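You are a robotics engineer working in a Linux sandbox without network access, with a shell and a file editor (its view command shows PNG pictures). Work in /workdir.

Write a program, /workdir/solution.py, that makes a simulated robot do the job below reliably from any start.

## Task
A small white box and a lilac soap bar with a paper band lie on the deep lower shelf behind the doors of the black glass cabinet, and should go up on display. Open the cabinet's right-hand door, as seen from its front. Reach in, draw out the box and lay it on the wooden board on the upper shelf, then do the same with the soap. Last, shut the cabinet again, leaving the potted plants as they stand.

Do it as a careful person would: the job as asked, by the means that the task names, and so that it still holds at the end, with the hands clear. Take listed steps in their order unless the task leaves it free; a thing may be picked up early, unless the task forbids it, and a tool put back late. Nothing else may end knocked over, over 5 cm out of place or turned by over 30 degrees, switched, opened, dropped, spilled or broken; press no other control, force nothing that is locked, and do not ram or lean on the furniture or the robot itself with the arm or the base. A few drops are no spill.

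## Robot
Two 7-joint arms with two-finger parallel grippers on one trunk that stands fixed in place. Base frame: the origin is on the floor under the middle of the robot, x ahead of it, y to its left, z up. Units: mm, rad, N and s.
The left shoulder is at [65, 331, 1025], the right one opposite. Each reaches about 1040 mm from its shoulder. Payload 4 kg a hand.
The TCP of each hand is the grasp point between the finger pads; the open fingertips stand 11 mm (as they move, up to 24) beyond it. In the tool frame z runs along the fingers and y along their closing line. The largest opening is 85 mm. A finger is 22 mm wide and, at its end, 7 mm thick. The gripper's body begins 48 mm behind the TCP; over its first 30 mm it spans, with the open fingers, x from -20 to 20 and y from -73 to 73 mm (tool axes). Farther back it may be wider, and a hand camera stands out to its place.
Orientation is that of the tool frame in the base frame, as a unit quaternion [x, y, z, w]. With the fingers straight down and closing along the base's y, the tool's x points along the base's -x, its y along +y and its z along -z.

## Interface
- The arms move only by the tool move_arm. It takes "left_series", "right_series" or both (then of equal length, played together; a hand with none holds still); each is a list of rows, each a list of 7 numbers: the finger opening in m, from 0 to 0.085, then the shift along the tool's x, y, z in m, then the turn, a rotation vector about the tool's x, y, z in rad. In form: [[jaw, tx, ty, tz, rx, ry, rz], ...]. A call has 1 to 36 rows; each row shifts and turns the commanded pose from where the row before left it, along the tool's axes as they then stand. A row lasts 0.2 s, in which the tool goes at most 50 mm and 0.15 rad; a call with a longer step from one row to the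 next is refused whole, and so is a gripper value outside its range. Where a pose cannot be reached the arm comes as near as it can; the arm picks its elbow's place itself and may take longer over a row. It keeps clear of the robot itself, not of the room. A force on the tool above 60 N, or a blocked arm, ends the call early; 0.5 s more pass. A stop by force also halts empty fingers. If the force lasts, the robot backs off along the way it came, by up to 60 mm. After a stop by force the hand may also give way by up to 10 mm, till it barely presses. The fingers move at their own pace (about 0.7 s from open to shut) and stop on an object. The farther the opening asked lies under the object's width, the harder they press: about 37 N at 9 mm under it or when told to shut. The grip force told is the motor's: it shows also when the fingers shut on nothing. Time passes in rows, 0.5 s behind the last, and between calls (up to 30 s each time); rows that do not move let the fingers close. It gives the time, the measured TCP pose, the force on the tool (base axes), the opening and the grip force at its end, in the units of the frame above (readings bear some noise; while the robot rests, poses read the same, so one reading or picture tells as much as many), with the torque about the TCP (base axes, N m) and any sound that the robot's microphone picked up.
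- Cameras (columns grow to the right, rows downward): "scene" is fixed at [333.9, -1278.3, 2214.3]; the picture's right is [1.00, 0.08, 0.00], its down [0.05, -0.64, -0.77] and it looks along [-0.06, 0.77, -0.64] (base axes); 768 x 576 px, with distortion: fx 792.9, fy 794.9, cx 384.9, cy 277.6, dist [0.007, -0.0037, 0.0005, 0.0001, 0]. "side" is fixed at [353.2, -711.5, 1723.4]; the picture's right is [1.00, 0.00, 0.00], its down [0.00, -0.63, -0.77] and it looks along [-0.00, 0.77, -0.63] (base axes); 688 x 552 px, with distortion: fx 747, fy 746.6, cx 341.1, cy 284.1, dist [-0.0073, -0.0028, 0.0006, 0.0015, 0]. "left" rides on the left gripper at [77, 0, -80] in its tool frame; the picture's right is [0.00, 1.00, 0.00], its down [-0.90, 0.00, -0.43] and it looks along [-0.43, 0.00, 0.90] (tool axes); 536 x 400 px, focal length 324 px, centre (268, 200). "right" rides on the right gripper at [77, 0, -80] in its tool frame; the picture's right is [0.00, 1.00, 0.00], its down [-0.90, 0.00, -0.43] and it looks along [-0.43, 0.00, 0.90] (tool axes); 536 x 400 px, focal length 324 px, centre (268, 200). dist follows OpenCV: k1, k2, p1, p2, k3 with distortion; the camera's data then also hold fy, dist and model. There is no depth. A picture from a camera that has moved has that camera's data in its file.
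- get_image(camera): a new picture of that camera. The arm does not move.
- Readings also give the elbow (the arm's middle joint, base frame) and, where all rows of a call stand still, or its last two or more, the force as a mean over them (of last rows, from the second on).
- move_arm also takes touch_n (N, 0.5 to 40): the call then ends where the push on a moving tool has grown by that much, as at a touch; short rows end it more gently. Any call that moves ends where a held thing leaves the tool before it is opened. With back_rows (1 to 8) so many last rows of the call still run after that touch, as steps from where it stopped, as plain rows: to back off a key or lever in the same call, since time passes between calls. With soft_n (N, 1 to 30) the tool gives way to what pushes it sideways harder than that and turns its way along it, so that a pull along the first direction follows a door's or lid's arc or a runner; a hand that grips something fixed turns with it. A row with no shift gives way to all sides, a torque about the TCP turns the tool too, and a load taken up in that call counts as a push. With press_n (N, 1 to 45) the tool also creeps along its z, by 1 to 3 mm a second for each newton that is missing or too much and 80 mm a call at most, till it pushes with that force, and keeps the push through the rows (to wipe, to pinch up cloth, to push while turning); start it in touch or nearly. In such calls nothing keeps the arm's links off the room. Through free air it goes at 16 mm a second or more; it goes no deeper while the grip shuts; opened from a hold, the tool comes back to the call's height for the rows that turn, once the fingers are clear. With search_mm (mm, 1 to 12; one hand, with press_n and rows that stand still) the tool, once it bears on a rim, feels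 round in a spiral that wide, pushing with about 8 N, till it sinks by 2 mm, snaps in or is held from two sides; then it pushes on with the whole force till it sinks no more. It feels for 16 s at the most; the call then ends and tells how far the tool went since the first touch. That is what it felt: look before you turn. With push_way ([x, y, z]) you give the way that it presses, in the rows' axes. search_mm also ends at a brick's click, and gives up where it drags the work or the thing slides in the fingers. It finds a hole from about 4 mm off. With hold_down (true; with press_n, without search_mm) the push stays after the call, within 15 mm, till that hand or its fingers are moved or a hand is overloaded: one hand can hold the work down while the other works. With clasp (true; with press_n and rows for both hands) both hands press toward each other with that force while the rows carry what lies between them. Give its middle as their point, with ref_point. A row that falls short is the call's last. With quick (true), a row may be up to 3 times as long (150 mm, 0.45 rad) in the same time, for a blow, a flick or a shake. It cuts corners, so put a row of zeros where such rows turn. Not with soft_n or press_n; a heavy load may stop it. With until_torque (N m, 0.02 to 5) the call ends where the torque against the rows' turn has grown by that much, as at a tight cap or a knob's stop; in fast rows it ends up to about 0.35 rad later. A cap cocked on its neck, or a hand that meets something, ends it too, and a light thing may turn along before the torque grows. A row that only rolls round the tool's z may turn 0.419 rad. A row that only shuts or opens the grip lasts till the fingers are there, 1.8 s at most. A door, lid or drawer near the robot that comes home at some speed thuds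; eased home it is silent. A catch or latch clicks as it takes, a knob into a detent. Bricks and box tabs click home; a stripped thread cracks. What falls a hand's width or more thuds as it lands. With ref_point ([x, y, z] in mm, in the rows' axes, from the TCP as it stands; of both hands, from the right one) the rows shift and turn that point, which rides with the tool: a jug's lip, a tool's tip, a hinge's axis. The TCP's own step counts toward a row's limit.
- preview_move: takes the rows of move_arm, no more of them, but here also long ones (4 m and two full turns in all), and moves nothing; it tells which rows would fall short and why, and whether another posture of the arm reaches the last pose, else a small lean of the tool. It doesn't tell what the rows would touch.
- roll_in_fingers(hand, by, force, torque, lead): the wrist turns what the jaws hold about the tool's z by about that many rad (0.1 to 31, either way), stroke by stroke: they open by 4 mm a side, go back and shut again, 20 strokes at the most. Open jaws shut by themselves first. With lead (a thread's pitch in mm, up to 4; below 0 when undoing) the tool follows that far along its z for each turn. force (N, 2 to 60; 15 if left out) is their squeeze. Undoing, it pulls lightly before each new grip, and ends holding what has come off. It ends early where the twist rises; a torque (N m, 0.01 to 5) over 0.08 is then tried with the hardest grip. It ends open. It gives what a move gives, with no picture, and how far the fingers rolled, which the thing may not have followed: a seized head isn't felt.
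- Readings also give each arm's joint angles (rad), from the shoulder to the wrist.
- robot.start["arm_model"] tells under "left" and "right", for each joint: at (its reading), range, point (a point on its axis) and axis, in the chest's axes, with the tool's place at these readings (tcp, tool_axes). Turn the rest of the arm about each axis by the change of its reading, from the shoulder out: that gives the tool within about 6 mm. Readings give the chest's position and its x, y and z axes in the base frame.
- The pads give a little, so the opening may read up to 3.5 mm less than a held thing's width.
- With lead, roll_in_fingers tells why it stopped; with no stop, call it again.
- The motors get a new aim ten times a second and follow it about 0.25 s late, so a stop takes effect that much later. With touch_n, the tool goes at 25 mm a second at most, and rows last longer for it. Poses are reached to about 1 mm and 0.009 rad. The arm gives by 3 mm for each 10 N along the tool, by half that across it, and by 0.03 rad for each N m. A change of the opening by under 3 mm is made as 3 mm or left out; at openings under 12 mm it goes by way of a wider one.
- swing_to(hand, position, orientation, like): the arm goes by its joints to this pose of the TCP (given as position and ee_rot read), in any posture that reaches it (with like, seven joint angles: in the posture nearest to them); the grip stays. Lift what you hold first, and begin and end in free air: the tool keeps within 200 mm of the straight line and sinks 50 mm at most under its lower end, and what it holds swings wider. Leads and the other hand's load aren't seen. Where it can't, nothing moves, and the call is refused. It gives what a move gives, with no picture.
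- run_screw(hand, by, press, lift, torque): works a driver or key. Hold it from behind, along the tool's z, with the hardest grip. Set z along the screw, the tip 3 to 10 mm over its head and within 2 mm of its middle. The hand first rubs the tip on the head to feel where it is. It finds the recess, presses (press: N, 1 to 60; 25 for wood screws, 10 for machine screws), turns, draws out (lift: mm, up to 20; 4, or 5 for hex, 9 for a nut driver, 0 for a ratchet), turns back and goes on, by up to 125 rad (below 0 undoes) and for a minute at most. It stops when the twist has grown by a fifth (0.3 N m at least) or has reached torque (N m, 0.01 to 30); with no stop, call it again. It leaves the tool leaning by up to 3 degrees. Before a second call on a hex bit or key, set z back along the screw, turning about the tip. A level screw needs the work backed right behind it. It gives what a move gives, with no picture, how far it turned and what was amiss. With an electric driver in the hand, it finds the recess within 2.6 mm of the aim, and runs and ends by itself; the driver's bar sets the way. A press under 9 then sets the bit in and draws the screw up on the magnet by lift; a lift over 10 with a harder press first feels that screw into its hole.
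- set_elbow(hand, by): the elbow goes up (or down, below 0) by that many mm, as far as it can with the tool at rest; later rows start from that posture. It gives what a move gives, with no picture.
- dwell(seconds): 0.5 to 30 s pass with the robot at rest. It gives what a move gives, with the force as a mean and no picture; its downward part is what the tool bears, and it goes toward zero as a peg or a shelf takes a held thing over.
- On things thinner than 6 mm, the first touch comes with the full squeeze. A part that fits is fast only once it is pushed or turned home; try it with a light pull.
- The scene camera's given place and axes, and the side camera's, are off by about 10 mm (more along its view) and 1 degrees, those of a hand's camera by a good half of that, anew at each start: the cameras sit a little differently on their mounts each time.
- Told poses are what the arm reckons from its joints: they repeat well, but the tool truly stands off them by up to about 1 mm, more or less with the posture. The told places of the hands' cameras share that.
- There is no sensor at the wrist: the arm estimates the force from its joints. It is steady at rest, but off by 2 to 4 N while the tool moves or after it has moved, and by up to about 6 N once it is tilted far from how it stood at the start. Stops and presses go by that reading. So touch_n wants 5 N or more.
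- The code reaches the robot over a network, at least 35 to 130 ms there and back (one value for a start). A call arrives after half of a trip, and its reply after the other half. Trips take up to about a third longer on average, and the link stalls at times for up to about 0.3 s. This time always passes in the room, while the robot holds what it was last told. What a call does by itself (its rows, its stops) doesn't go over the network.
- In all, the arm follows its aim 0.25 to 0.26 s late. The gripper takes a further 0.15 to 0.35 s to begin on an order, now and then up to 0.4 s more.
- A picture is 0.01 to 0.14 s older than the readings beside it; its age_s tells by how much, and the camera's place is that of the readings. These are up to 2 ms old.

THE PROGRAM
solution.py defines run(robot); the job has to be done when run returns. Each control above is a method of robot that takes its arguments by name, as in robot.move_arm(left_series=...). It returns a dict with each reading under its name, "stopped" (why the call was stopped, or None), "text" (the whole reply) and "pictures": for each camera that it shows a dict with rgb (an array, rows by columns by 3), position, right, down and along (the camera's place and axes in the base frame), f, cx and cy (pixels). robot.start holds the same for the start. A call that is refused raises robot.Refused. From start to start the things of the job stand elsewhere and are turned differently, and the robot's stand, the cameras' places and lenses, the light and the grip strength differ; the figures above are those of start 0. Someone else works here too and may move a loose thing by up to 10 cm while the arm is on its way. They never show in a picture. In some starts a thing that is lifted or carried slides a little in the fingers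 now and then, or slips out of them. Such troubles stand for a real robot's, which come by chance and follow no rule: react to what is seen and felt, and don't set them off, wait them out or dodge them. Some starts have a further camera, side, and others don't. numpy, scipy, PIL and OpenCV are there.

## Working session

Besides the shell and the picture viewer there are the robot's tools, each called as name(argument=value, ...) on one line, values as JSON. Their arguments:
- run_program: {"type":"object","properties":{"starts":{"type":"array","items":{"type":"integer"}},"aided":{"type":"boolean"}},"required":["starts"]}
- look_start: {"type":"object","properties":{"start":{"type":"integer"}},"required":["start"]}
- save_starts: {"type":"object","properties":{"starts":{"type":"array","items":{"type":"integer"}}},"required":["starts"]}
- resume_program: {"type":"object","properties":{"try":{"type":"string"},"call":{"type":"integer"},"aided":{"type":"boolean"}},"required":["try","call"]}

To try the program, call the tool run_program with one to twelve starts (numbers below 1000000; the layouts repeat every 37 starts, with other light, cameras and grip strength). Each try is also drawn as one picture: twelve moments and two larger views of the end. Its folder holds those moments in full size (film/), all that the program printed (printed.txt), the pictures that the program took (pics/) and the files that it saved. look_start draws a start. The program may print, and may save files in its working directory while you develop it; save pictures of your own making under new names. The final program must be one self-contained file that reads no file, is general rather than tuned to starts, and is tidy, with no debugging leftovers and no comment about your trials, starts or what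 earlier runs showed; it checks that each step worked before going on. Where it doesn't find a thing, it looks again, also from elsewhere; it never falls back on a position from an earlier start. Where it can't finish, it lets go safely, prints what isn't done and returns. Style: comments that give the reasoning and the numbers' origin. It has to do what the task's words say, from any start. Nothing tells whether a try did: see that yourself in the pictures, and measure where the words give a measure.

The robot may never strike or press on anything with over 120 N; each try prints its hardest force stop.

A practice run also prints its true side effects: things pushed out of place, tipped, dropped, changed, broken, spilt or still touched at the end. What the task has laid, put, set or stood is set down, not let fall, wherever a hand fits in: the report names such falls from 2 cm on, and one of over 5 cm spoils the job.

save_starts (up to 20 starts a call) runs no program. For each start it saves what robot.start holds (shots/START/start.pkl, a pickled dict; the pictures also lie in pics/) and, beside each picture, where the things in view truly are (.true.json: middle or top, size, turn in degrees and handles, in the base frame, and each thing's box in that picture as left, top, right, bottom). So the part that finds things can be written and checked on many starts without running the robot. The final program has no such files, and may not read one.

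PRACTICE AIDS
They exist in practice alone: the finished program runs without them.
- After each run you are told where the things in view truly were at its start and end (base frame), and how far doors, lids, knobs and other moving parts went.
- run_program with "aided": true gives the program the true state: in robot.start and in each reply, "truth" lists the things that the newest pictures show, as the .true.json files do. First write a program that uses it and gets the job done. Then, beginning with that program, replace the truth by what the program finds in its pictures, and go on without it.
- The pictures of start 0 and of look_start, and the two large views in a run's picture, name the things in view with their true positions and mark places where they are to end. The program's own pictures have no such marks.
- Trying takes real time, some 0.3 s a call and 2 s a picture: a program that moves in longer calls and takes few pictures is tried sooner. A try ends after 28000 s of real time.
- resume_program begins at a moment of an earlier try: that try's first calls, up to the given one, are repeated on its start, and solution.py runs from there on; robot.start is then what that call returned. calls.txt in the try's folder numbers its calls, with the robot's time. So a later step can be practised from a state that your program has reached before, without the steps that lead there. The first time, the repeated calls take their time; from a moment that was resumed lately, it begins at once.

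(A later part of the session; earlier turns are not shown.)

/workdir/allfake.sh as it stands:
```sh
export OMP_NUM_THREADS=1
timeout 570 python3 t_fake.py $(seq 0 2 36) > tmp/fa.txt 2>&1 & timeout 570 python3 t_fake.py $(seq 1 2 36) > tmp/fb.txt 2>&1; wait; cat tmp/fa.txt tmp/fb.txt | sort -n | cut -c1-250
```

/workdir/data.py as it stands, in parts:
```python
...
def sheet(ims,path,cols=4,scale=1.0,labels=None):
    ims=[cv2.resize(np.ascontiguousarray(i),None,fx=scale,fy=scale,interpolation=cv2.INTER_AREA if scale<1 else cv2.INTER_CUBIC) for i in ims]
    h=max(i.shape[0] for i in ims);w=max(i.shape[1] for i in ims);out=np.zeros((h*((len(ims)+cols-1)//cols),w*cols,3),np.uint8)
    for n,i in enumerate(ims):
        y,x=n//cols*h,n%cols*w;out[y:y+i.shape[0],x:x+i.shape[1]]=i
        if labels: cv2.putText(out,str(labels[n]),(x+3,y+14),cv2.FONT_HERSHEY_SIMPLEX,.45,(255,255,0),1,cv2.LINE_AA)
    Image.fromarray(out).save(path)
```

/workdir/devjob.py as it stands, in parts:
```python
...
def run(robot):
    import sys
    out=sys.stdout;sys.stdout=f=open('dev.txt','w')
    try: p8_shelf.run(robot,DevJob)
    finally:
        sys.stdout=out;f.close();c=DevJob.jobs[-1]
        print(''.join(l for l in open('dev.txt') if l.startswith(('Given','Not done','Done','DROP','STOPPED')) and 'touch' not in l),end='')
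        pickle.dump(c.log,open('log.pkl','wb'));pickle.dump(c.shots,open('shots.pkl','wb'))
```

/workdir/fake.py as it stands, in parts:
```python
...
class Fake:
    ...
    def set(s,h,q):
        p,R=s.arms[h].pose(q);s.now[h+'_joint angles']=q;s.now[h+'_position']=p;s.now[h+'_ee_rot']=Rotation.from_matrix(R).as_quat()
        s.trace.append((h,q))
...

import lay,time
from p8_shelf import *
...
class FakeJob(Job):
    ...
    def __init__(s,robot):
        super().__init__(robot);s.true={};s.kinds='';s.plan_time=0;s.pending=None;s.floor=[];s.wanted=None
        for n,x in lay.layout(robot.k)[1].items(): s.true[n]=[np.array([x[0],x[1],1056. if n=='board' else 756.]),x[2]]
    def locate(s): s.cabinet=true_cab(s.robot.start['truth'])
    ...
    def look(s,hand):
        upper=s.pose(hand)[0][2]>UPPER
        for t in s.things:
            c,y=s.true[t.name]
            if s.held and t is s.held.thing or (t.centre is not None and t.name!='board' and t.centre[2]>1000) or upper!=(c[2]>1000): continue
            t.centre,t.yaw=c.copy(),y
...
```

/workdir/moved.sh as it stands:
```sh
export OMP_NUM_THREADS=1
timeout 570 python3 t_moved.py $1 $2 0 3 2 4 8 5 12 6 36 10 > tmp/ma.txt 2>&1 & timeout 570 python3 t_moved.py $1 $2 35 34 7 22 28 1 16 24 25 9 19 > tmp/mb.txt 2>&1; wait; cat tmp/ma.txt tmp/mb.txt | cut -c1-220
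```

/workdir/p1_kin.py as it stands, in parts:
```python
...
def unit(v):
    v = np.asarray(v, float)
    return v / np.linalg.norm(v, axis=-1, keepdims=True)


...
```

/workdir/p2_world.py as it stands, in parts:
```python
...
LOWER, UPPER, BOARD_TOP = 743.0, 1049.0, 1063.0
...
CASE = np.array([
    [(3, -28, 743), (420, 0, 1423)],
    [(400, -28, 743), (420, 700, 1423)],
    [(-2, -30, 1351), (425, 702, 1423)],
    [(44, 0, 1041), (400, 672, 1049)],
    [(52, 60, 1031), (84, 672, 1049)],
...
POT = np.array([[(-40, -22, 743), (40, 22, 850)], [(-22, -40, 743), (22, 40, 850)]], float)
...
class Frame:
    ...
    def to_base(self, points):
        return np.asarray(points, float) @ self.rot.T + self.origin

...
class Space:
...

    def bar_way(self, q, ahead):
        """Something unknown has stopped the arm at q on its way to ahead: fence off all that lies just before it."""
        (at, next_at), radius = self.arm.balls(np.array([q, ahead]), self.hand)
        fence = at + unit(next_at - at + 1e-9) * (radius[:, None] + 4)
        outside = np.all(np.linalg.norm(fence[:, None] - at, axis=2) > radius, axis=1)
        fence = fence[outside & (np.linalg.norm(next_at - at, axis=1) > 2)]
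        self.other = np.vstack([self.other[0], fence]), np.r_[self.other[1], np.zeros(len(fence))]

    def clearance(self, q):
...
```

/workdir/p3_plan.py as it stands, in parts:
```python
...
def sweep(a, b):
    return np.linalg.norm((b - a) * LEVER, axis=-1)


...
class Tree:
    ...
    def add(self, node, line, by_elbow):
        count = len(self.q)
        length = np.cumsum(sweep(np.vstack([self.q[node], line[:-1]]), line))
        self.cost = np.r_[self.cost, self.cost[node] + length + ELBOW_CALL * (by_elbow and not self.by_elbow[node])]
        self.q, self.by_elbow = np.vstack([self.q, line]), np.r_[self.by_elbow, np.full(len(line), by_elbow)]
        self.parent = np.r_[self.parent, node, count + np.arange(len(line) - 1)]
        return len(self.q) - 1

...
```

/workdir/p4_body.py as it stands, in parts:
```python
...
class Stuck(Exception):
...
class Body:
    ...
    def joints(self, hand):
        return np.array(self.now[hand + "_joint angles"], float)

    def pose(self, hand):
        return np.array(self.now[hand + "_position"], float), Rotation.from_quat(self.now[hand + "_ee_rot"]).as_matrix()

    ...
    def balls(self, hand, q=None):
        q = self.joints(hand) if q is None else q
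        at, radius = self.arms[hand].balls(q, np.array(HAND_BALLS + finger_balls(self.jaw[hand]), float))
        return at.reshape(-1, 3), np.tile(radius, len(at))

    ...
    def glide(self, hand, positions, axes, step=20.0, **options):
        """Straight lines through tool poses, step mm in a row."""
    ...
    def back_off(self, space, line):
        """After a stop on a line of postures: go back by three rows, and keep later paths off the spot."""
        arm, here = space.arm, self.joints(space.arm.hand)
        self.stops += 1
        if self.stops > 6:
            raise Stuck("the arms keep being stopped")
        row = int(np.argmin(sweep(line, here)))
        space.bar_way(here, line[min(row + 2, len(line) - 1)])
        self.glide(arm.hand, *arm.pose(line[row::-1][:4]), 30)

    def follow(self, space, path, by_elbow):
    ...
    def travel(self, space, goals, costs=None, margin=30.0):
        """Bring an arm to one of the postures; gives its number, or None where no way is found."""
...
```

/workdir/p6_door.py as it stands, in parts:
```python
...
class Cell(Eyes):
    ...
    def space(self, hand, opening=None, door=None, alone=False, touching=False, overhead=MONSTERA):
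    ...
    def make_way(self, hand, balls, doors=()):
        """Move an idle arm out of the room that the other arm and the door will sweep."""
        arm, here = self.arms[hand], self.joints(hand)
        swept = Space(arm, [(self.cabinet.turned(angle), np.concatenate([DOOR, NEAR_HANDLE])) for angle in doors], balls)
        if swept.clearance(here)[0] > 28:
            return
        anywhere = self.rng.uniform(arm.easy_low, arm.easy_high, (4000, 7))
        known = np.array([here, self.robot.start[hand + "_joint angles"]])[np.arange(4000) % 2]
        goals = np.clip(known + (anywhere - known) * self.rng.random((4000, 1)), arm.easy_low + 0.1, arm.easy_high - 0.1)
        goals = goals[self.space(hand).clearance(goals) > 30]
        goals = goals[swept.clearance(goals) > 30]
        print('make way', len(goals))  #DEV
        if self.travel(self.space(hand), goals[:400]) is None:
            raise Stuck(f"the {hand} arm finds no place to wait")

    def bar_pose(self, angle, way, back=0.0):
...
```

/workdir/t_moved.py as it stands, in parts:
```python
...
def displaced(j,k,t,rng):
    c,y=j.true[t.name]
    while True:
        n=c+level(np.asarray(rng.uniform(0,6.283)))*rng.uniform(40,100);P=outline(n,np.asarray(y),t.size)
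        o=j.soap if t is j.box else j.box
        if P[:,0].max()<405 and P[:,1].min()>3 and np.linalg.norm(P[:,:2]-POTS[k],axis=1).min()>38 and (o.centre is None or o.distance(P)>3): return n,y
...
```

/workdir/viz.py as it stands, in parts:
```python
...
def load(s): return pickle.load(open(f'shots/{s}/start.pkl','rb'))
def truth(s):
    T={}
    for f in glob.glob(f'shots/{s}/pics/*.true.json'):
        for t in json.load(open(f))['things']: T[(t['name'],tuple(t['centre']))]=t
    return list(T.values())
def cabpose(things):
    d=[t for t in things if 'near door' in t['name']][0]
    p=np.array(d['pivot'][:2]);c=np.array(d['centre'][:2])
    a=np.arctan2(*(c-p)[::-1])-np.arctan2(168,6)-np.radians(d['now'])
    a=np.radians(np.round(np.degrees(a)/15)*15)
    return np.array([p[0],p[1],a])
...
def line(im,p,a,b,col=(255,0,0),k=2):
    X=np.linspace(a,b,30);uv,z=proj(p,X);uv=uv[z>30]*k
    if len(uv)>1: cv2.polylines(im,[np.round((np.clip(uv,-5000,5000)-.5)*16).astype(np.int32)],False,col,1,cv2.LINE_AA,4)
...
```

```bash
cd /workdir && python3 - <<'E'
def sub(f,a,b,n=1):
    s=open(f).read();assert s.count(a)>=1,(f,a);open(f,'w').write(s.replace(a,b) if n==0 else s.replace(a,b,n))
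sub('p2_world.py','''    def bar_way(self, q, ahead):
        """Something unknown has stopped the arm at q on its way to ahead: fence off all that lies just before it."""
        (at, next_at), radius = self.arm.balls(np.array([q, ahead]), self.hand)
        fence = at + unit(next_at - at + 1e-9) * (radius[:, None] + 4)
        outside = np.all(np.linalg.norm(fence[:, None] - at, axis=2) > radius, axis=1)
''','''    def bar_way(self, q, ahead, now):
        """Something unknown has stopped the arm at q on its way to ahead: fence off what lies just before it, but for where it is now."""
        (at, next_at, now_at), radius = self.arm.balls(np.array([q, ahead, now]), self.hand)
        fence = at + unit(next_at - at + 1e-9) * (radius[:, None] + 4)
        outside = np.all(np.linalg.norm(fence[:, None] - np.r_[at, now_at], axis=2) > np.r_[radius, radius + 3], axis=1)
''')
sub('p4_body.py','''        arm, here = space.arm, self.joints(space.arm.hand)
        self.stops += 1
''','''        arm = space.arm
        self.stops += 1
''')
sub('p4_body.py','''        row = int(np.argmin(sweep(line, here)))
        space.bar_way(here, line[min(row + 2, len(line) - 1)])
        self.glide(arm.hand, *arm.pose(line[row::-1][:4]), 30)
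''','''        row = int(np.argmin(sweep(line, self.joints(arm.hand))))
        self.glide(arm.hand, *arm.pose(line[row::-1][:4]), 30)
        space.bar_way(line[row], line[min(row + 2, len(line) - 1)], self.joints(arm.hand))
''')
sub('p6_door.py','''        anywhere = self.rng.uniform(arm.easy_low, arm.easy_high, (4000, 7))
        known = np.array([here, self.robot.start[hand + "_joint angles"]])[np.arange(4000) % 2]
        goals = np.clip(known + (anywhere - known) * self.rng.random((4000, 1)), arm.easy_low + 0.1, arm.easy_high - 0.1)
        goals = goals[self.space(hand).clearance(goals) > 30]
        goals = goals[swept.clearance(goals) > 30]
        print('make way', len(goals))  #DEV
        if self.travel(self.space(hand), goals[:400]) is None:
            raise Stuck(f"the {hand} arm finds no place to wait")
''','''        for count in (4000, 16000, 16000):
            anywhere = self.rng.uniform(arm.easy_low, arm.easy_high, (count, 7))
            known = np.array([self.joints(hand), self.robot.start[hand + "_joint angles"]])[np.arange(count) % 2]
            goals = np.clip(known + (anywhere - known) * self.rng.random((count, 1)), arm.easy_low + 0.1, arm.easy_high - 0.1)
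            goals = goals[self.space(hand).clearance(goals) > 30]
            goals = goals[swept.clearance(goals) > 30]
            print('make way', len(goals))  #DEV
            if len(goals) > 200000 / count and self.travel(self.space(hand), goals[:400]) is not None:
                return
        raise Stuck(f"the {hand} arm finds no place to wait")
''')
sub('p6_door.py','''        arm, here = self.arms[hand], self.joints(hand)
        swept =''','''        arm = self.arms[hand]
        swept =''')
sub('p6_door.py','if swept.clearance(here)[0] > 28:','if swept.clearance(self.joints(hand))[0] > 28:')
# fake: pot + moved things + seeds
sub('fake.py','''        upper=s.pose(hand)[0][2]>UPPER
''','''        upper=s.pose(hand)[0][2]>UPPER;s.looks+=1
        from t_moved import POTS,displaced
        if s.rng.random()<.5: s.case=np.concatenate([CASE,POT+np.r_[POTS[s.robot.k],0]])
        if os.environ.get('MOVE') and not upper and s.wanted is not None and s.wanted.name not in s.moved and s.wanted.centre is not None and s.wanted.centre[2]<1000:
            s.moved.add(s.wanted.name);s.true[s.wanted.name]=list(displaced(s,s.robot.k,s.wanted,s.rng))
''')
sub('fake.py','s.wanted=None\n','s.wanted=None;s.looks=0;s.moved=set();s.rng=np.random.default_rng(int(os.environ.get("SEED",1))*100+robot.k)\n')
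sub('fake.py','import lay,time','import lay,time,os')
E
MOVE=1 bash allfake.sh | cut -c1-150
```

```text
0 ok sim 186 cpu 25 d!dgg!g ['9/46 13s tilt 0', '8/45 13s tilt 0'] [-101. -102.   22.]
1 ok sim 162 cpu 20 d!ddgg!g ['9/49 13s tilt 0', '7/46 13s tilt 0'] [-103. -102.   21.]
2 ok sim 115 cpu 10 g!gg!g ['10/48 13s tilt 0', '10/52 14s tilt 0'] [-100. -101.   24.]
3 ok sim 148 cpu 18 g!dgg!dg ['10/46 13s tilt 0', '8/43 12s tilt 0'] [-74. -74.  21.]
4 ok sim 193 cpu 17 d!dgg!g ['9/52 14s tilt 0', '8/46 13s tilt 0'] [-103. -103.   21.]
5 ok sim 184 cpu 21 d!dg~g!g ['9/107 18s tilt 19', '8/43 12s tilt 0'] [-88. -88.  22.]
6 ok sim 189 cpu 23 d!dddgg!g ['11/45 13s tilt 0', '8/47 13s tilt 0'] [-100. -100.   24.]
7 ok sim 148 cpu 19 d!dgd!g ['10/51 14s tilt 0', '9/47 13s tilt 0'] [-101. -100.   24.]
8 ok sim 184 cpu 22 d!ddgd!dg ['9/46 13s tilt 0', '8/45 13s tilt 0'] [-102. -103.   21.]
9 ok sim 179 cpu 23 d!dgg!dg ['9/44 12s tilt 0', '9/54 14s tilt 0'] [-101. -100.   24.]
10 ok sim 173 cpu 20 g!dg~d!g ['9/59 15s tilt 6', '9/46 13s tilt 0'] [-102. -102.   22.]
11 ok sim 187 cpu 22 d!ddgg!g ['11/50 14s tilt 0', '8/43 12s tilt 0'] [-102. -102.   22.]
12 ok sim 160 cpu 24 d!dgd!g ['8/42 12s tilt 0', '8/45 13s tilt 0'] [-102. -102.   22.]
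13 ok sim 177 cpu 23 d!dgd!g ['9/47 13s tilt 0', '8/56 15s tilt 0'] [-60. -61.  20.]
14 ok sim 153 cpu 17 d!dgd!g ['12/46 13s tilt 0', '9/47 13s tilt 0'] [-102. -101.   23.]
15 ok sim 263 cpu 53 g!dgg!dg~ ['8/47 13s tilt 0', '9/78 16s tilt 18'] [-101. -100.   24.]
16 ok sim 141 cpu 17 g!gg!g ['9/53 14s tilt 0', '8/58 15s tilt 0'] [-103. -102.   21.]
17 ok sim 171 cpu 22 g!gd!dg ['8/44 12s tilt 0', '9/41 12s tilt 0'] [-102. -102.   22.]
18 ok sim 186 cpu 23 g!gg!g ['9/54 14s tilt 0', '7/47 13s tilt 0'] [-101. -102.   22.]
19 ok sim 168 cpu 30 d!gd!dg ['9/49 13s tilt 0', '9/45 13s tilt 0'] [-103. -102.   20.]
20 ok sim 170 cpu 26 d!ddgg!g ['11/43 12s tilt 0', '9/46 13s tilt 0'] [-103. -102.   20.]
21 ok sim 164 cpu 18 d!dgg!dg ['9/48 13s tilt 0', '8/53 14s tilt 0'] [-58. -58.  24.]
22 ok sim 157 cpu 19 g!gd!dg ['9/47 13s tilt 0', '8/43 12s tilt 0'] [-103. -102.   20.]
23 ok sim 141 cpu 17 g!gg!g ['9/50 14s tilt 0', '7/50 14s tilt 0'] [-103. -102.   21.]
24 ok sim 137 cpu 17 d!dgg!g ['9/47 13s tilt 0', '8/46 13s tilt 0'] [-103. -102.   20.]
25 ok sim 167 cpu 20 d!dgg!g ['9/50 14s tilt 0', '8/48 13s tilt 0'] [-103. -102.   20.]
26 ok sim 187 cpu 21 d!dgg!dg ['12/52 14s tilt 0', '9/44 12s tilt 0'] [-101. -100.   24.]
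27 ok sim 131 cpu 14 d!dgg!g ['9/50 14s tilt 0', '7/45 13s tilt 0'] [-103. -102.   20.]
28 ok sim 142 cpu 18 d!dgd!dg ['12/49 13s tilt 0', '9/45 13s tilt 0'] [-102. -101.   22.]
29 ok sim 167 cpu 25 d!ddgd!g ['9/43 12s tilt 0', '8/49 13s tilt 0'] [-102. -101.   22.]
30 ok sim 151 cpu 21 g!dgg!g ['9/49 13s tilt 0', '7/45 13s tilt 0'] [-102. -101.   22.]
31 ok sim 188 cpu 20 g!dgd!dg ['9/51 14s tilt 0', '8/48 13s tilt 0'] [-102. -102.   22.]
32 ok sim 133 cpu 19 g!gd!g ['9/49 13s tilt 0', '8/47 13s tilt 0'] [-103. -102.   20.]
33 ok sim 149 cpu 16 d!dgg!g ['9/43 12s tilt 0', '8/49 13s tilt 0'] [-103. -102.   20.]
34 ok sim 190 cpu 27 d!dgg!dg ['9/53 14s tilt 0', '8/51 14s tilt 0'] [-101. -100.   24.]
35 ok sim 196 cpu 24 d!dgg!g ['10/49 13s tilt 0', '8/45 13s tilt 0'] [-101. -100.   24.]
36 ok sim 193 cpu 45 g!gd!dg~ ['9/47 13s tilt 0', '8/135 22s tilt 16'] [-100. -100.   24.]
```

```bash
cd /workdir && cat solution.py && sed -i "s/and 'touch' not in l)/and 'as much as was asked' not in l)/" devjob.py && grep -n "as much" devjob.py | cut -c1-200
```

```text
import sys;sys.path.insert(0,'/workdir')
from devjob import run
44:        print(''.join(l for l in open('dev.txt') if l.startswith(('Given','Not done','Done','DROP','STOPPED')) and 'as much as was asked' not in l),end='')
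```

run_program(starts=[41,56,57,46,63,43], aided=true)

```text
start 41: the program ran to its end; ended at 334 s after 182 calls; force stops 0; side effects: tape refill box was let fall 3 cm into its place; picture: runs/025_start41/film.png
truly, at the start (base frame, mm): glass plant cabinet near door middle [529.0, 152.0, 1047.0], turned to 0.0 degrees (shut 0.0, open 105.0); tape refill box middle [755.0, 214.0, 756.0], turned 158.0 degrees; serving board middle [764.0, 125.0, 1056.0], turned -94.0 degrees; lavender soap middle [770.0, 114.0, 756.0], turned -90.0 degrees; glass plant cabinet far door middle [529.0, 488.0, 1047.0], turned to 0.0 degrees (shut 0.0, open 105.0); tiny pilea middle [633.0, 456.0, 1100.0], turned -45.0 degrees
truly, at the end (base frame, mm): glass plant cabinet near door middle [529.0, 152.0, 1047.0], turned to -0.0 degrees (shut 0.0, open 105.0); tape refill box middle [652.0, 161.0, 1069.0], turned -171.0 degrees; serving board middle [764.0, 125.0, 1056.0], turned -94.0 degrees; lavender soap middle [770.0, 114.0, 756.0], turned -90.0 degrees; glass plant cabinet far door middle [529.0, 488.0, 1047.0], turned to 0.0 degrees (shut 0.0, open 105.0); tiny pilea middle [633.0, 456.0, 1100.0], turned -45.0 degrees; tiny fern middle [728.0, 330.0, 1105.0], turned -43.0 degrees; tiny pothos middle [652.0, 329.0, 795.0], turned 51.0 degrees
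truly, parts that move: glass plant cabinet near door turns from 0 (shut) to 105 (open) degrees: 0 at the start, 0 to 90.5 on the way, -0 at the end; glass plant cabinet far door turns from 0 (shut) to 105 (open) degrees: 0 at the start, 0 to 0 on the way, 0 at the end
STOPPED stopped in row 20 (left hand): the held thing left the tool; the commanded pose is now the measured one [ 3.2 -0.9  0.4]
DROPPED at [ 167.1  184.8 1124.3] stopped in row 20 (left hand): the held thing left the tool; the commanded pose is now the measured one None
Given up: the box could not be gripped
Not done: the box isn't on the board; the soap isn't on the board

start 56: the program ran to its end; ended at 191 s after 87 calls; force stops 0; side effects: none; picture: runs/025_start56/film.png
truly, at the start (base frame, mm): glass plant cabinet near door middle [514.0, 163.0, 1047.0], turned to 0.0 degrees (shut 0.0, open 105.0); tape refill box middle [670.0, 404.0, 756.0], turned -91.0 degrees; serving board middle [631.0, 201.0, 1056.0], turned -55.0 degrees; lavender soap middle [762.0, 333.0, 756.0], turned 63.0 degrees; tiny pothos middle [495.0, 422.0, 795.0], turned 96.0 degrees
truly, at the end (base frame, mm): glass plant cabinet near door middle [514.0, 163.0, 1047.0], turned to 0.0 degrees (shut 0.0, open 105.0); tape refill box middle [593.0, 254.0, 1076.0], turned -149.0 degrees; serving board middle [631.0, 201.0, 1056.0], turned -55.0 degrees; lavender soap middle [662.0, 180.0, 1076.0], turned 23.0 degrees; glass plant cabinet far door middle [277.0, 400.0, 1047.0], turned to 0.0 degrees (shut 0.0, open 105.0); tiny pilea middle [391.0, 499.0, 1100.0], turned 0.0 degrees; tiny fern middle [549.0, 477.0, 1105.0], turned 2.0 degrees
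truly, parts that move: glass plant cabinet near door turns from 0 (shut) to 105 (open) degrees: 0 at the start, 0 to 90.2 on the way, 0 at the end; glass plant cabinet far door turns from 0 (shut) to 105 (open) degrees: 0 at the start, 0 to 0 on the way, 0 at the end
Done: box and soap lie on the board, and the door is shut.

start 57: the program ran to its end; ended at 246 s after 93 calls; force stops 1, the hardest at 75 N; side effects: none; picture: runs/025_start57/film.png
truly, at the start (base frame, mm): glass plant cabinet near door middle [549.0, 128.0, 1047.0], turned to 0.0 degrees (shut 0.0, open 105.0); tape refill box middle [689.0, 362.0, 756.0], turned -21.0 degrees; serving board middle [679.0, 185.0, 1056.0], turned 114.0 degrees; lavender soap middle [807.0, 293.0, 756.0], turned 55.0 degrees; tiny pothos middle [516.0, 345.0, 795.0], turned 96.0 degrees; stool middle [840.0, -263.0, 223.0], turned 55.0 degrees
truly, at the end (base frame, mm): glass plant cabinet near door middle [549.0, 128.0, 1047.0], turned to -0.0 degrees (shut 0.0, open 105.0); tape refill box middle [657.0, 236.0, 1076.0], turned 26.0 degrees; serving board middle [679.0, 185.0, 1056.0], turned 114.0 degrees; lavender soap middle [697.0, 152.0, 1076.0], turned 26.0 degrees; glass plant cabinet far door middle [312.0, 365.0, 1047.0], turned to 0.0 degrees (shut 0.0, open 105.0); tiny pilea middle [413.0, 421.0, 1100.0], turned 0.0 degrees; tiny fern middle [570.0, 399.0, 1105.0], turned 2.0 degrees; tiny pothos middle [516.0, 345.0, 795.0], turned 96.0 degrees
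truly, parts that move: glass plant cabinet near door turns from 0 (shut) to 105 (open) degrees: 0 at the start, 0 to 90.2 on the way, -0 at the end; glass plant cabinet far door turns from 0 (shut) to 105 (open) degrees: 0 at the start, 0 to 0 on the way, 0 at the end
STOPPED stopped in row 23 (left hand): the force on the tool passed its limit at 75 N (the readings are from after the stop); the commanded pose is now the measured one [-0.3 -0.7  2.2]
Done: box and soap lie on the board, and the door is shut.

start 46: the program ran to its end; ended at 221 s after 99 calls; force stops 0; side effects: none; picture: runs/025_start46/film.png
truly, at the start (base frame, mm): glass plant cabinet near door middle [514.0, 163.0, 1047.0], turned to 0.0 degrees (shut 0.0, open 105.0); tape refill box middle [679.0, 387.0, 756.0], turned -72.0 degrees; serving board middle [670.0, 306.0, 1056.0], turned 127.0 degrees; lavender soap middle [784.0, 322.0, 756.0], turned 5.0 degrees; tiny pothos middle [501.0, 401.0, 795.0], turned 96.0 degrees
truly, at the end (base frame, mm): glass plant cabinet near door middle [514.0, 163.0, 1047.0], turned to -0.0 degrees (shut 0.0, open 105.0); tape refill box middle [700.0, 268.0, 1076.0], turned -139.0 degrees; serving board middle [670.0, 306.0, 1056.0], turned 127.0 degrees; lavender soap middle [645.0, 330.0, 1076.0], turned 45.0 degrees; glass plant cabinet far door middle [277.0, 400.0, 1047.0], turned to 0.0 degrees (shut 0.0, open 105.0); tiny pilea middle [398.0, 477.0, 1100.0], turned 0.0 degrees; tiny fern middle [555.0, 455.0, 1105.0], turned 2.0 degrees; tiny pothos middle [501.0, 401.0, 795.0], turned 96.0 degrees
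truly, parts that move: glass plant cabinet near door turns from 0 (shut) to 105 (open) degrees: 0 at the start, 0 to 90 on the way, -0 at the end; glass plant cabinet far door turns from 0 (shut) to 105 (open) degrees: 0 at the start, 0 to 0 on the way, 0 at the end
STOPPED stopped in row 22 (left hand): the held thing left the tool; the commanded pose is now the measured one [-0.1 -0.4  2.1]
DROPPED at [ 169.7  113.3 1120.7] stopped in row 22 (left hand): the held thing left the tool; the commanded pose is now the measured one None
Done: box and soap lie on the board, and the door is shut.

start 63: the program ran to its end; ended at 181 s after 81 calls; force stops 0; side effects: none; picture: runs/025_start63/film.png
truly, at the start (base frame, mm): glass plant cabinet near door middle [549.0, 128.0, 1047.0], turned to 0.0 degrees (shut 0.0, open 105.0); tape refill box middle [727.0, 380.0, 756.0], turned 114.0 degrees; serving board middle [651.0, 243.0, 1056.0], turned -161.0 degrees; lavender soap middle [801.0, 301.0, 756.0], turned -139.0 degrees; glass plant cabinet far door middle [312.0, 365.0, 1047.0], turned to 0.0 degrees (shut 0.0, open 105.0); tiny pilea middle [413.0, 422.0, 1100.0], turned 0.0 degrees; tiny fern middle [571.0, 400.0, 1105.0], turned 2.0 degrees; tiny fern middle [347.0, 526.0, 1107.0], turned -155.0 degrees
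truly, at the end (base frame, mm): glass plant cabinet near door middle [549.0, 128.0, 1047.0], turned to 0.0 degrees (shut 0.0, open 105.0); tape refill box middle [707.0, 235.0, 1076.0], turned 41.0 degrees; serving board middle [651.0, 243.0, 1056.0], turned -161.0 degrees; lavender soap middle [604.0, 244.0, 1076.0], turned -135.0 degrees; glass plant cabinet far door middle [312.0, 365.0, 1047.0], turned to 0.0 degrees (shut 0.0, open 105.0); tiny pilea middle [413.0, 422.0, 1100.0], turned 0.0 degrees; tiny fern middle [571.0, 400.0, 1105.0], turned 2.0 degrees; tiny pothos middle [517.0, 345.0, 795.0], turned 96.0 degrees
truly, parts that move: glass plant cabinet near door turns from 0 (shut) to 105 (open) degrees: 0 at the start, 0 to 90 on the way, 0 at the end; glass plant cabinet far door turns from 0 (shut) to 105 (open) degrees: 0 at the start, 0 to 0 on the way, 0 at the end
Done: box and soap lie on the board, and the door is shut.

start 43: the program ran to its end; ended at 232 s after 85 calls; force stops 0; side effects: none; picture: runs/025_start43/film.png
truly, at the start (base frame, mm): glass plant cabinet near door middle [429.0, -248.0, 1047.0], turned to 0.0 degrees (shut 0.0, open 105.0); tape refill box middle [703.0, -193.0, 756.0], turned -40.0 degrees; serving board middle [568.0, -306.0, 1056.0], turned -2.0 degrees; lavender soap middle [685.0, -329.0, 756.0], turned -105.0 degrees; tiny fern middle [545.0, 176.0, 1107.0], turned 160.0 degrees; glass plant cabinet far door middle [429.0, 88.0, 1047.0], turned to 0.0 degrees (shut 0.0, open 105.0); tiny pilea middle [519.0, 56.0, 1100.0], turned -45.0 degrees
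truly, at the end (base frame, mm): glass plant cabinet near door middle [429.0, -248.0, 1047.0], turned to 0.0 degrees (shut 0.0, open 105.0); tape refill box middle [528.0, -318.0, 1076.0], turned -36.0 degrees; serving board middle [568.0, -306.0, 1056.0], turned -2.0 degrees; lavender soap middle [638.0, -290.0, 1076.0], turned -117.0 degrees; glass plant cabinet far door middle [429.0, 88.0, 1047.0], turned to 0.0 degrees (shut 0.0, open 105.0); tiny pilea middle [519.0, 56.0, 1100.0], turned -45.0 degrees; tiny fern middle [614.0, -70.0, 1105.0], turned -43.0 degrees; tiny pothos middle [538.0, -71.0, 795.0], turned 51.0 degrees
truly, parts that move: glass plant cabinet near door turns from 0 (shut) to 105 (open) degrees: 0 at the start, 0 to 60.2 on the way, 0 at the end; glass plant cabinet far door turns from 0 (shut) to 105 (open) degrees: 0 at the start, 0 to 0 on the way, 0 at the end
Done: box and soap lie on the board, and the door is shut.
```

```bash
cd /workdir && grep -v "^door\|STOPPED.*asked\|clamp\|elbow" runs/025_start41/dev.txt | cut -c1-170 | sed -n '10,90p'
```

```text
way 90.0 [0.6 1.  0. ]
cabinet [522.7 -18.    0. ] -0.01 [[293, 342], [228, 287], [452, 519], [378, 601], [248, 322]]
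   handle err [-0.3 -2.   0. ] -0.01
handle 8.2 [-3.  -0.9  2.4]
  seeking board (-30, 180, 1175)
    #1 board [ 240  142 1056] 86 o89 f0.91 err [-1.4 -0.7  0. ] 0
  path left share 1.0 rounds 60 cost 3842 t 59.2
    #2 soap [245 131 756] 90 o145 f1.00 err [-1.9 -0.8  0. ] -0
  seeking box (90, 170, 860)
    #3 box [230 230 756] -21 o49 f1.00 err [-2.1 -1.7  0. ] 1 | soap [245 132 756] 90 o152 f1.00 err [-2.  -0.3  0. ] -0
  plans [None, 274]
  drag box [230. 230. 756.] -21 to [126.  74. 756.] -38 spread 25.0
    #4 box [232 232 756] -21 o91 f1.00 err [-0.6 -0.4  0. ] 1 | soap [246 133 756] 90 o131 f1.00 err [-1.1  1.1  0. ] -0
   pressing [1.2 0.7 2.8]
    #5 box [125  78 756] -39 o81 f1.00 err [-0.7 -0.3  0. ] 0 | soap [246 131 756] 90 o152 f1.00 err [-1.8 -1.3  0. ] -0
  plans [54]
  grasp box [125.  78. 756.] -39 heading -40 skew 1 along -9 open 70 
  path left share 1.0 rounds 22 cost 1267 t 98.0
    #6 box [125  78 756] -39 o99 f0.96 err [-0.6 -0.2  0. ] 0 | soap [245 131 756] 90 o137 f0.97 err [-2.4 -0.8  0. ] -0
picked box 113.7
  bring True 11 0 t 116.8
STOPPED stopped in row 20 (left hand): the held thing left the tool; the commanded pose is now the measured one [ 3.2 -0.9  0.4]
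DROPPED at [ 167.1  184.8 1124.3] stopped in row 20 (left hand): the held thing left the tool; the commanded pose is now the measured one None
    #7 board [ 240  143 1056] 87 o57 f0.91 err [-0.9  0.1  0. ] 1
  seeking box (-30, 180, 1175)
     pot [130. 348.   0.] 39.0
    #8 board [ 241  143 1056] 86 o82 f0.88 err [-0.8 -0.2  0. ] 0 | box [ 145  180 1062] 9 o74 f0.92 err [15.7  0.7 -7. ] -0
  plans [64]
  grasp box [ 145.  180. 1062.] 9 heading 8 skew 0 along -16 open 76 
     box LOST Sighting(place=array([139.8, 179.8,   0.1]), odds=np.float64(20.091933250427246), doubt=np.float64(0.37488368927540383), shown=np.float64(1.0), found=np.flo
    #9 board [ 239  144 1056] 86 o86 f0.98 err [-2.   0.6  0. ] 0
  seeking box (-30, 180, 1175)
    #10 board [ 240  143 1056] 86 o88 f0.85 err [-1.2 -0.   0. ] 0 | box [ 144  180 1062] 9 o73 f0.88 err [14.9  0.8 -7. ] -0
  plans [64]
  grasp box [ 144.  180. 1062.] 9 heading 9 skew 0 along -16 open 78 
     box LOST Sighting(place=array([140.2, 179.9,   0.1]), odds=np.float64(17.111623764038086), doubt=np.float64(0.37508452367800893), shown=np.float64(1.0), found=np.flo
    #11 board [ 239  144 1056] 87 o82 f0.93 err [-1.9  0.6  0. ] 1
  seeking box (-30, 180, 1175)
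    #12 board [ 240  143 1056] 86 o80 f0.83 err [-1.1 -0.2  0. ] 0 | box [ 145  181 1062] 9 o71 f0.88 err [15.8  1.5 -7. ] 0
  plans [64]
  grasp box [ 145.  181. 1062.] 9 heading 9 skew 0 along -16 open 77 
     box LOST Sighting(place=array([139.2, 182.4,   0.2]), odds=np.float64(22.035736083984375), doubt=np.float64(0.3556606228402147), shown=np.float64(1.0), found=np.floa
    #13 board [ 239  144 1056] 86 o85 f0.98 err [-1.9  0.8  0. ] 0
  seeking box (-30, 180, 1175)
    #14 board [ 241  143 1056] 86 o88 f0.81 err [-0.6 -0.2  0. ] 0 | box [ 145  180 1062] 9 o69 f0.88 err [15.7  0.8 -7. ] -0
  plans [64]
  grasp box [ 145.  180. 1062.] 9 heading 9 skew 0 along -16 open 66 
     box LOST Sighting(place=array([139.2, 182.3,   0.2]), odds=np.float64(26.527587890625), doubt=np.float64(0.3570210700651264), shown=np.float64(1.0), found=np.float64
    #15 board [ 239  144 1056] 87 o78 f0.98 err [-2.   1.1  0. ] 1
  seeking box (-30, 180, 1175)
    #16 board [ 241  143 1056] 86 o84 f0.88 err [-0.7 -0.1  0. ] -0 | box [ 145  182 1062] 8 o48 f0.85 err [15.4  2.6 -7. ] -1
  plans [63]
  grasp box [ 145.  182. 1062.] 8 heading 8 skew 0 along -15 open 68 
     box LOST Sighting(place=array([140.1, 179.8,   0.1]), odds=np.float64(20.62104606628418), doubt=np.float64(0.3881041453949984), shown=np.float64(1.0), found=np.float
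    #17 board [ 239  144 1056] 87 o81 f0.98 err [-1.9  1.   0. ] 1
  seeking box (-30, 180, 1175)
    #18 board [ 241  143 1056] 86 o89 f0.85 err [-0.6  0.1  0. ] 0 | box [ 145  182 1062] 7 o56 f0.85 err [15.9  2.4 -7. ] -2
  plans [63]
  grasp box [ 145.  182. 1062.] 7 heading 7 skew 0 along -16 open 67 
     box LOST Sighting(place=array([139.9, 179.8,   0.1]), odds=np.float64(19.584266662597656), doubt=np.float64(0.3791024223856666), shown=np.float64(1.0), found=np.floa
    #19 board [ 239  144 1056] 87 o69 f0.98 err [-2.1  1.4  0. ] 1
  seeking box (-30, 180, 1175)
    #20 board [ 241  143 1056] 86 o77 f0.79 err [-0.8  0.2  0. ] 0 | box [ 144  181 1062] 10 o70 f0.85 err [15.   1.9 -7. ] 0
  plans [64]
  grasp box [ 144.  181. 1062.] 10 heading 9 skew 0 along -16 open 75 
     box LOST Sighting(place=array([131.2, 180.6,   0.2]), odds=np.float64(20.38063621520996), doubt=np.float64(0.19948728084036824), shown=np.float64(1.0), found=np.floa
    #21 board [ 239  144 1056] 86 o86 f0.98 err [-1.9  0.5  0. ] 0
  seeking box (-30, 180, 1175)
    #22 board [ 240  143 1056] 86 o78 f0.83 err [-1.4  0.2  0. ] 0 | box [ 144  181 1062] 9 o69 f0.88 err [15.   1.5 -7. ] 0
  plans [65]
  grasp box [ 144.  181. 1062.] 9 heading 9 skew 0 along -15 open 75 
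     box LOST Sighting(place=array([139.9, 179.9,   0.1]), odds=np.float64(22.90069007873535), doubt=np.float64(0.36946493636768624), shown=np.float64(1.0), found=np.floa
    #23 board [ 239  144 1056] 87 o85 f0.98 err [-1.9  0.7  0. ] 1
  seeking box (-30, 180, 1175)
    #24 board [ 241  142 1056] 86 o87 f0.88 err [-0.5 -0.8  0. ] -0
  seeking box (50, 150, 1165)
    #25 board [ 240  142 1056] 86 o87 f0.90 err [-1.5 -0.9  0. ] 0
  seeking box (90, 170, 860)
  path left share 1.0 rounds 44 cost 2330 t 181.5
    #26 soap [246 132 756] 90 o157 f1.00 err [-1.   0.2  0. ] -0
  seeking box (-30, 170, 850)
```

```bash
cd /workdir && grep -v "^door\|STOPPED.*asked\|clamp" runs/025_start57/dev.txt | cut -c1-150 | sed -n '5,32p'; sed -i 's/CABINET/np.concatenate([STAND,CASE,POT+[136,345,0]])/; s/,(.fh.,cab,FAR_HANDLE)//' tmp/w57.py; python3 tmp/w57.py 025_start57 90 0 | grep -n "stopped in row 23" | cut -c1-250
```

```text
coverage {'left': np.int64(164), 'right': np.int64(96)}
  path right share 1.0 rounds 1 cost 1236 t 0.0
make way 13
make way 52
  path left share 1.0 rounds 15 cost 1187 t 0.0
STOPPED stopped in row 23 (left hand): the force on the tool passed its limit at 75 N (the readings are from after the stop); the commanded pose is no
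  no path left share 1.0 goals 24 ends [ 8. 18. 24. 16.  6. 18.]
  no path left share 0.7 goals 24 ends [ 8. 18. 24. 16.  6. 18.]
  no path left share 0.7 goals 24 ends [ 8. 18. 24. 16.  6. 18.]
  no path left share 0.5 goals 24 ends [ 8. 18. 24. 16.  6. 18.]
make way 67
  path left share 1.0 rounds 10 cost 669 t 24.1
way 90.0 [ 0.6  1.  -1.1]
cabinet [664.9   1.9   0. ] 44.79 [[373, 503], [151, 171], [3, 23], [434, 527], [229, 332]]
   handle err [-0.4 -2.7  0. ] -0.21
handle 8.0 [ 1.   1.9 -0.2]
  seeking board (-30, 180, 1175)
  path left share 1.0 rounds 16 cost 2371 t 85.6
   rows 6 miss 73 [-0.1 -0.  -0.1 -0.   0.   0.   0. ] [ 1.5  0.1  0.5  1.9  1.2  0.9 -1.8]
  path left share 1.0 rounds 0 cost 120 t 100.9
    #1 board [ 140  120 1056] 70 o89 f1.00 err [0.7 0.2 0. ] 1
    #2 box [272 239 756] -66 o116 f1.00 err [1.1 0.3 0. ] 0 | soap [308 107 756] 10 o154 f0.97 err [2.1 0.5 0. ] -0
  plans [None, None, 663]
  drag box [272. 239. 756.] -66 to [215. 228. 756.] -39 spread 37.0
    #3 box [271 239 756] -66 o67 f1.00 err [0.4 0.4 0. ] 0 | soap [307 108 756] 10 o145 f1.00 err [0.9 1.3 0. ] 0
   pressing [2.  0.8 6.2]
    #4 box [215 228 756] -47 o67 f1.00 err [ 0.5 -0.1  0. ] 0 | soap [306 108 756] 10 o108 f1.00 err [0.3 1.5 0. ] 0
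  plans [None, 356]
2:1 left 24 from [ 0.76  1.9   0.68  1.27 -0.16 -0.76  1.98] end [ 0.8   1.78  0.39  1.43 -0.06 -0.57  1.91] [ 11. 102. 394.] plan-end 115 {'cab': (21, 51, [32, 137, 372])} stopped in row 23 (left hand):
```

```bash
cd /workdir && python3 tmp/w57.py 025_start57 90 1 1 | cut -c1-190 | head -16; python3 show.py 025_start41 7 8 9r 10r
```

```text
1 left 24 from [ 0.76  1.9   0.68  1.27 -0.16 -0.76  1.98] end [ 0.8   1.78  0.39  1.43 -0.06 -0.57  1.91] [ 11. 102. 394.] plan-end 115 {'cab': (21, 51, [32, 137, 372])} stopped in row 23 (
     start [134.  37. 453.] {'cab': (4, 23, [-37, 256, 687])}
      0 [ 0.76  1.9   0.67  1.29 -0.17 -0.74  1.97] [136.  52. 444.] {'cab': (7, 23, [-40, 261, 686])} 106.0 180
      2 [ 0.75  1.89  0.63  1.33 -0.18 -0.69  1.95] [141.  87. 426.] {'cab': (11, 23, [-43, 270, 685])} 104.0 155
      4 [ 0.75  1.89  0.6   1.37 -0.19 -0.63  1.92] [143. 124. 409.] {'cab': (14, 23, [-47, 279, 685])} 103.0 134
      6 [ 0.74  1.88  0.56  1.41 -0.2  -0.57  1.9 ] [142. 167. 393.] {'cab': (18, 23, [-52, 290, 684])} 102.0 118
      8 [ 0.73  1.88  0.53  1.45 -0.22 -0.53  1.89] [139. 203. 381.] {'cab': (14, 51, [153, 245, 365])} 102.0 113
      10 [ 0.73  1.87  0.51  1.47 -0.22 -0.51  1.88] [131. 216. 376.] {'cab': (9, 51, [143, 258, 360])} 102.0 108
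      12 [ 0.75  1.86  0.49  1.46 -0.21 -0.52  1.88] [111. 194. 378.] {'cab': (10, 51, [125, 235, 361])} 103.0 90
      14 [ 0.77  1.84  0.46  1.45 -0.19 -0.54  1.87] [ 84. 166. 382.] {'cab': (11, 51, [99, 206, 362])} 104.0 68
      16 [ 0.79  1.81  0.43  1.44 -0.16 -0.57  1.87] [ 52. 137. 387.] {'cab': (14, 51, [68, 175, 365])} 105.0 44
      18 [ 0.82  1.79  0.39  1.43 -0.13 -0.6   1.87] [ 11. 103. 394.] {'cab': (19, 51, [29, 140, 370])} 107.0 27
      20 [ 0.86  1.76  0.34  1.42 -0.08 -0.63  1.86] [-47.  64. 407.] {'cab': (40, 49, [-18, 93, 386])} 108.0 48
      22 [ 0.89  1.72  0.28  1.4  -0.03 -0.67  1.85] [-117.   25.  425.] {} 110.0 92
2 left 5 from [ 0.8   1.78  0.39  1.43 -0.06 -0.57  1.91] end [ 0.77  1.83  0.44  1.45 -0.17 -0.55  1.86] [ 69. 158. 381.] plan-end 9 {'cab': (9, 51, [83, 198, 360])} 
3 left 24 from [ 0.77  1.83  0.44  1.45 -0.17 -0.55  1.86] end [ 1.16  1.7   0.15  1.47 -0.14 -0.31  1.77] [-281.  161.  365.] plan-end 11 {'trunk': (42, 23, [256, -31, 727])} 
7 look [90.4]
8 look [90.4]
9r look [90.4]
10r look [90.4]
```

View /workdir/tmp/s.png

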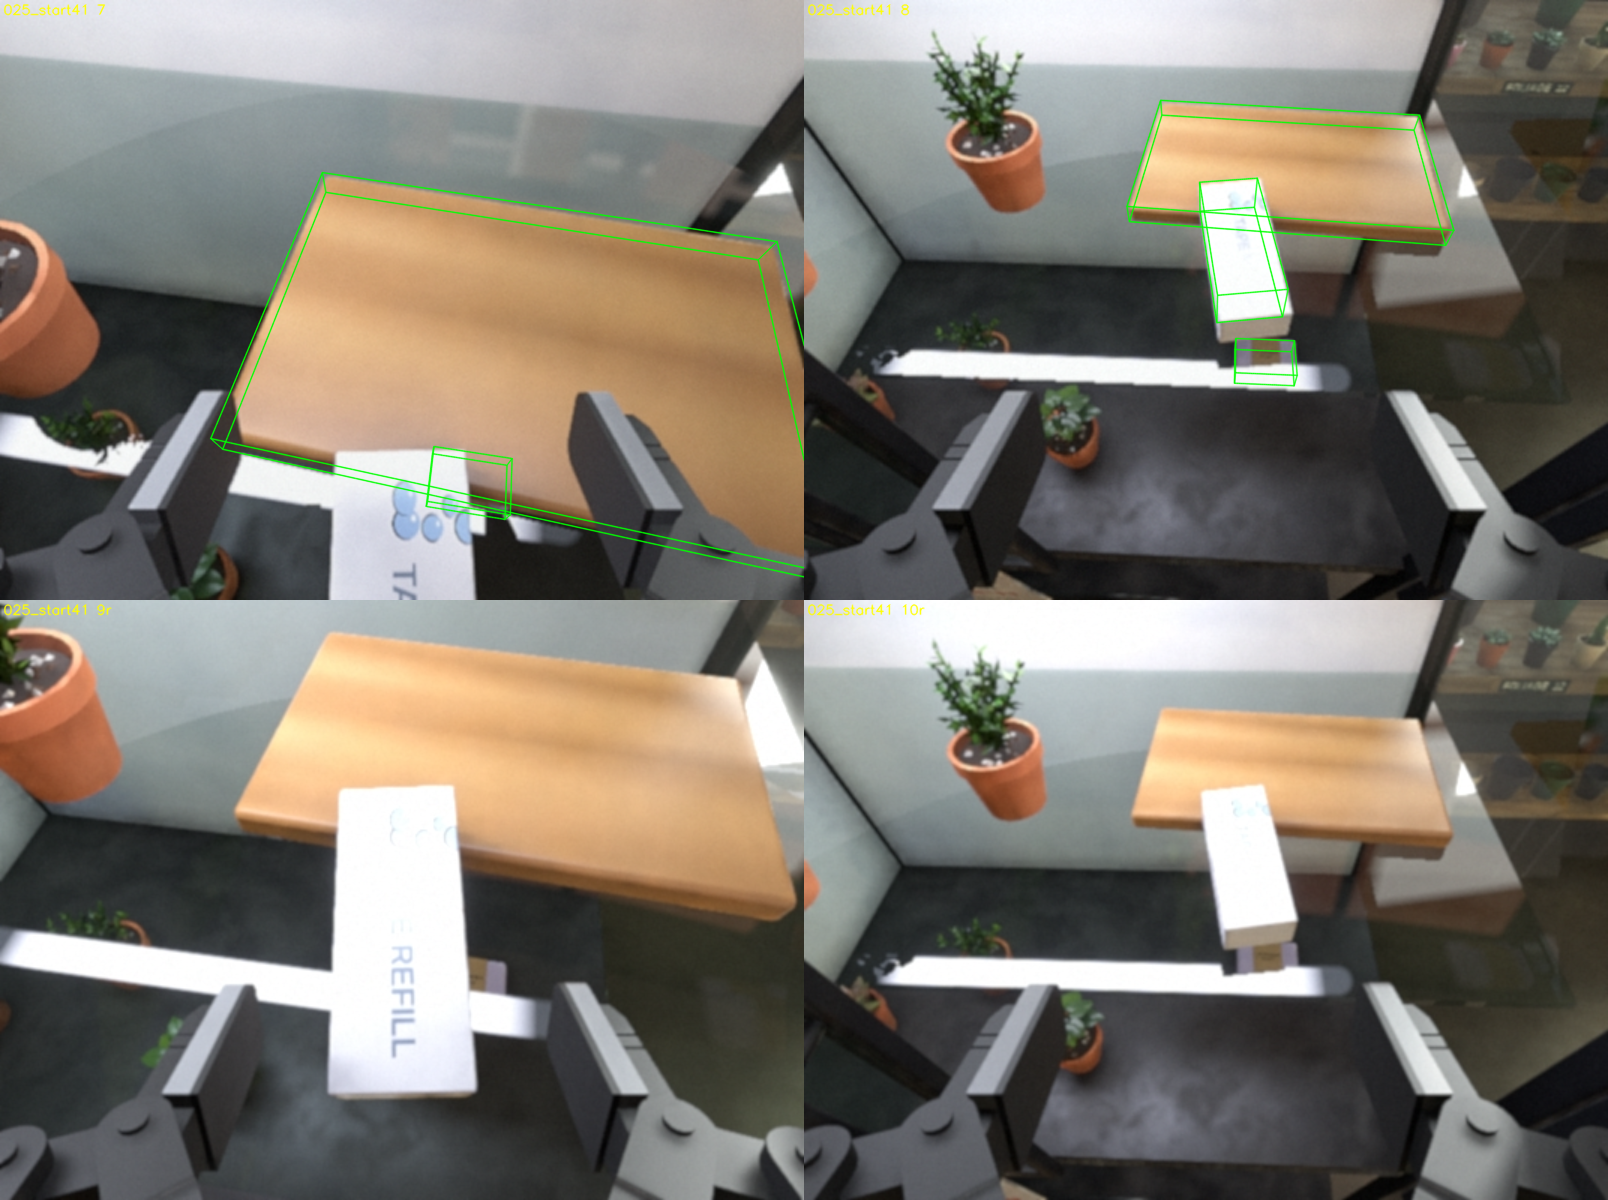

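```bash
cd /workdir
grep -v "^door\|STOPPED.*asked\|clamp\|elbow" runs/025_start46/dev.txt | cut -c1-150 | grep -A14 DROPPED; sed -n 1,40p viz.py | grep -n "def " ; cat > tmp/tray.py <<'E'
import sys;sys.path.insert(0,'/workdir')
import viz,data
from p8_shelf import *
ims=[];L=[]
for k,cam in ((20,'side'),(7,'right'),(24,'left'),(1,'left'),(10,'left'),(22,'left')):
    st=viz.load(k);cab=Frame(*viz.cabpose(viz.truth(k)))
    if cam not in st['pictures']: continue
    p=st['pictures'][cam];s=4
    im=cv2.resize(np.clip(255*(p['rgb']/255.)**.5,0,255).astype(np.uint8),None,fx=s,fy=s,interpolation=cv2.INTER_CUBIC)
    for a,b in (((21,-9,340),(21,680,340)),((21,-9,302),(21,680,302)),((21,-9,340),(412,-9,340))): viz.line(im,p,cab.to_base(a),cab.to_base(b),(0,255,0),s)
    c=(cab.to_base((20,130,340))-p['position'])@np.array([p['right'],p['down'],p['along']]).T;c=(c[:2]/c[2]*p['f']+[p['cx'],p['cy']])*s
    x,y=np.clip(c-[266,250],0,np.array(im.shape[1::-1])-[532,500]).astype(int);ims.append(im[y:y+500,x:x+532]);L.append((k,cam))
data.sheet(ims,'tmp/s.png',3,1.,L)
E
python3 tmp/tray.py
```

```text
DROPPED at [ 169.7  113.3 1120.7] stopped in row 22 (left hand): the held thing left the tool; the commanded pose is now the measured one None
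    #6 board [ 217  159 1056] 82 o46 f1.00 err [-0.4 -0.7  0. ] 1 | box [ 171  112 1076] -13 o53 f1.00 err [ 0.4 -0.9  0. ] 0
  plans [47]
  grasp box [ 171.  112. 1076.] -13 heading -13 skew -0 along -10 open 68 
    #7 board [ 217  159 1056] 82 o53 f0.96 err [-1.  -0.6  0. ] 1 | box [ 171  112 1076] -13 o98 f0.98 err [ 0.3 -1.   0. ] 0
picked box 130.6
  bring False 40 0 t 132.5
    #8 board [ 217  158 1056] 82 o30 f1.00 err [-0.4 -0.9  0. ] 0
  lay at [ 212.  110. 1076.] -4.0 cost 76.0 t 132.5
  down [1.3 0.2 4.6] [-0.3 -0.4 -0.4]
    #9 board [ 217  159 1056] 83 o43 f0.96 err [-0.5 -0.6  0. ] 1 | box [ 212  110 1076] -4 o93 f0.98 err [ 0.4 -1.3  0. ] -0
laid box [ 212.5  109.9 1076. ] -4.4487143368215625 140.7
     pot [161. 345.   0.] 28.0
    #10 soap [308  89 756] -40 o170 f1.00 err [-2.  -0.3  0. ] -0
  plans [76]
4:def load(s): return pickle.load(open(f'shots/{s}/start.pkl','rb'))
5:def truth(s):
10:def cabpose(things):
16:def c2b(cab,X):
19:def b2c(cab,X):
22:def proj(p,X):
28:def canvas(p,k=2): return cv2.resize(np.ascontiguousarray(p['rgb']),None,fx=k,fy=k,interpolation=cv2.INTER_CUBIC)
29:def line(im,p,a,b,col=(255,0,0),k=2):
32:def boxedges(lo,hi):
```

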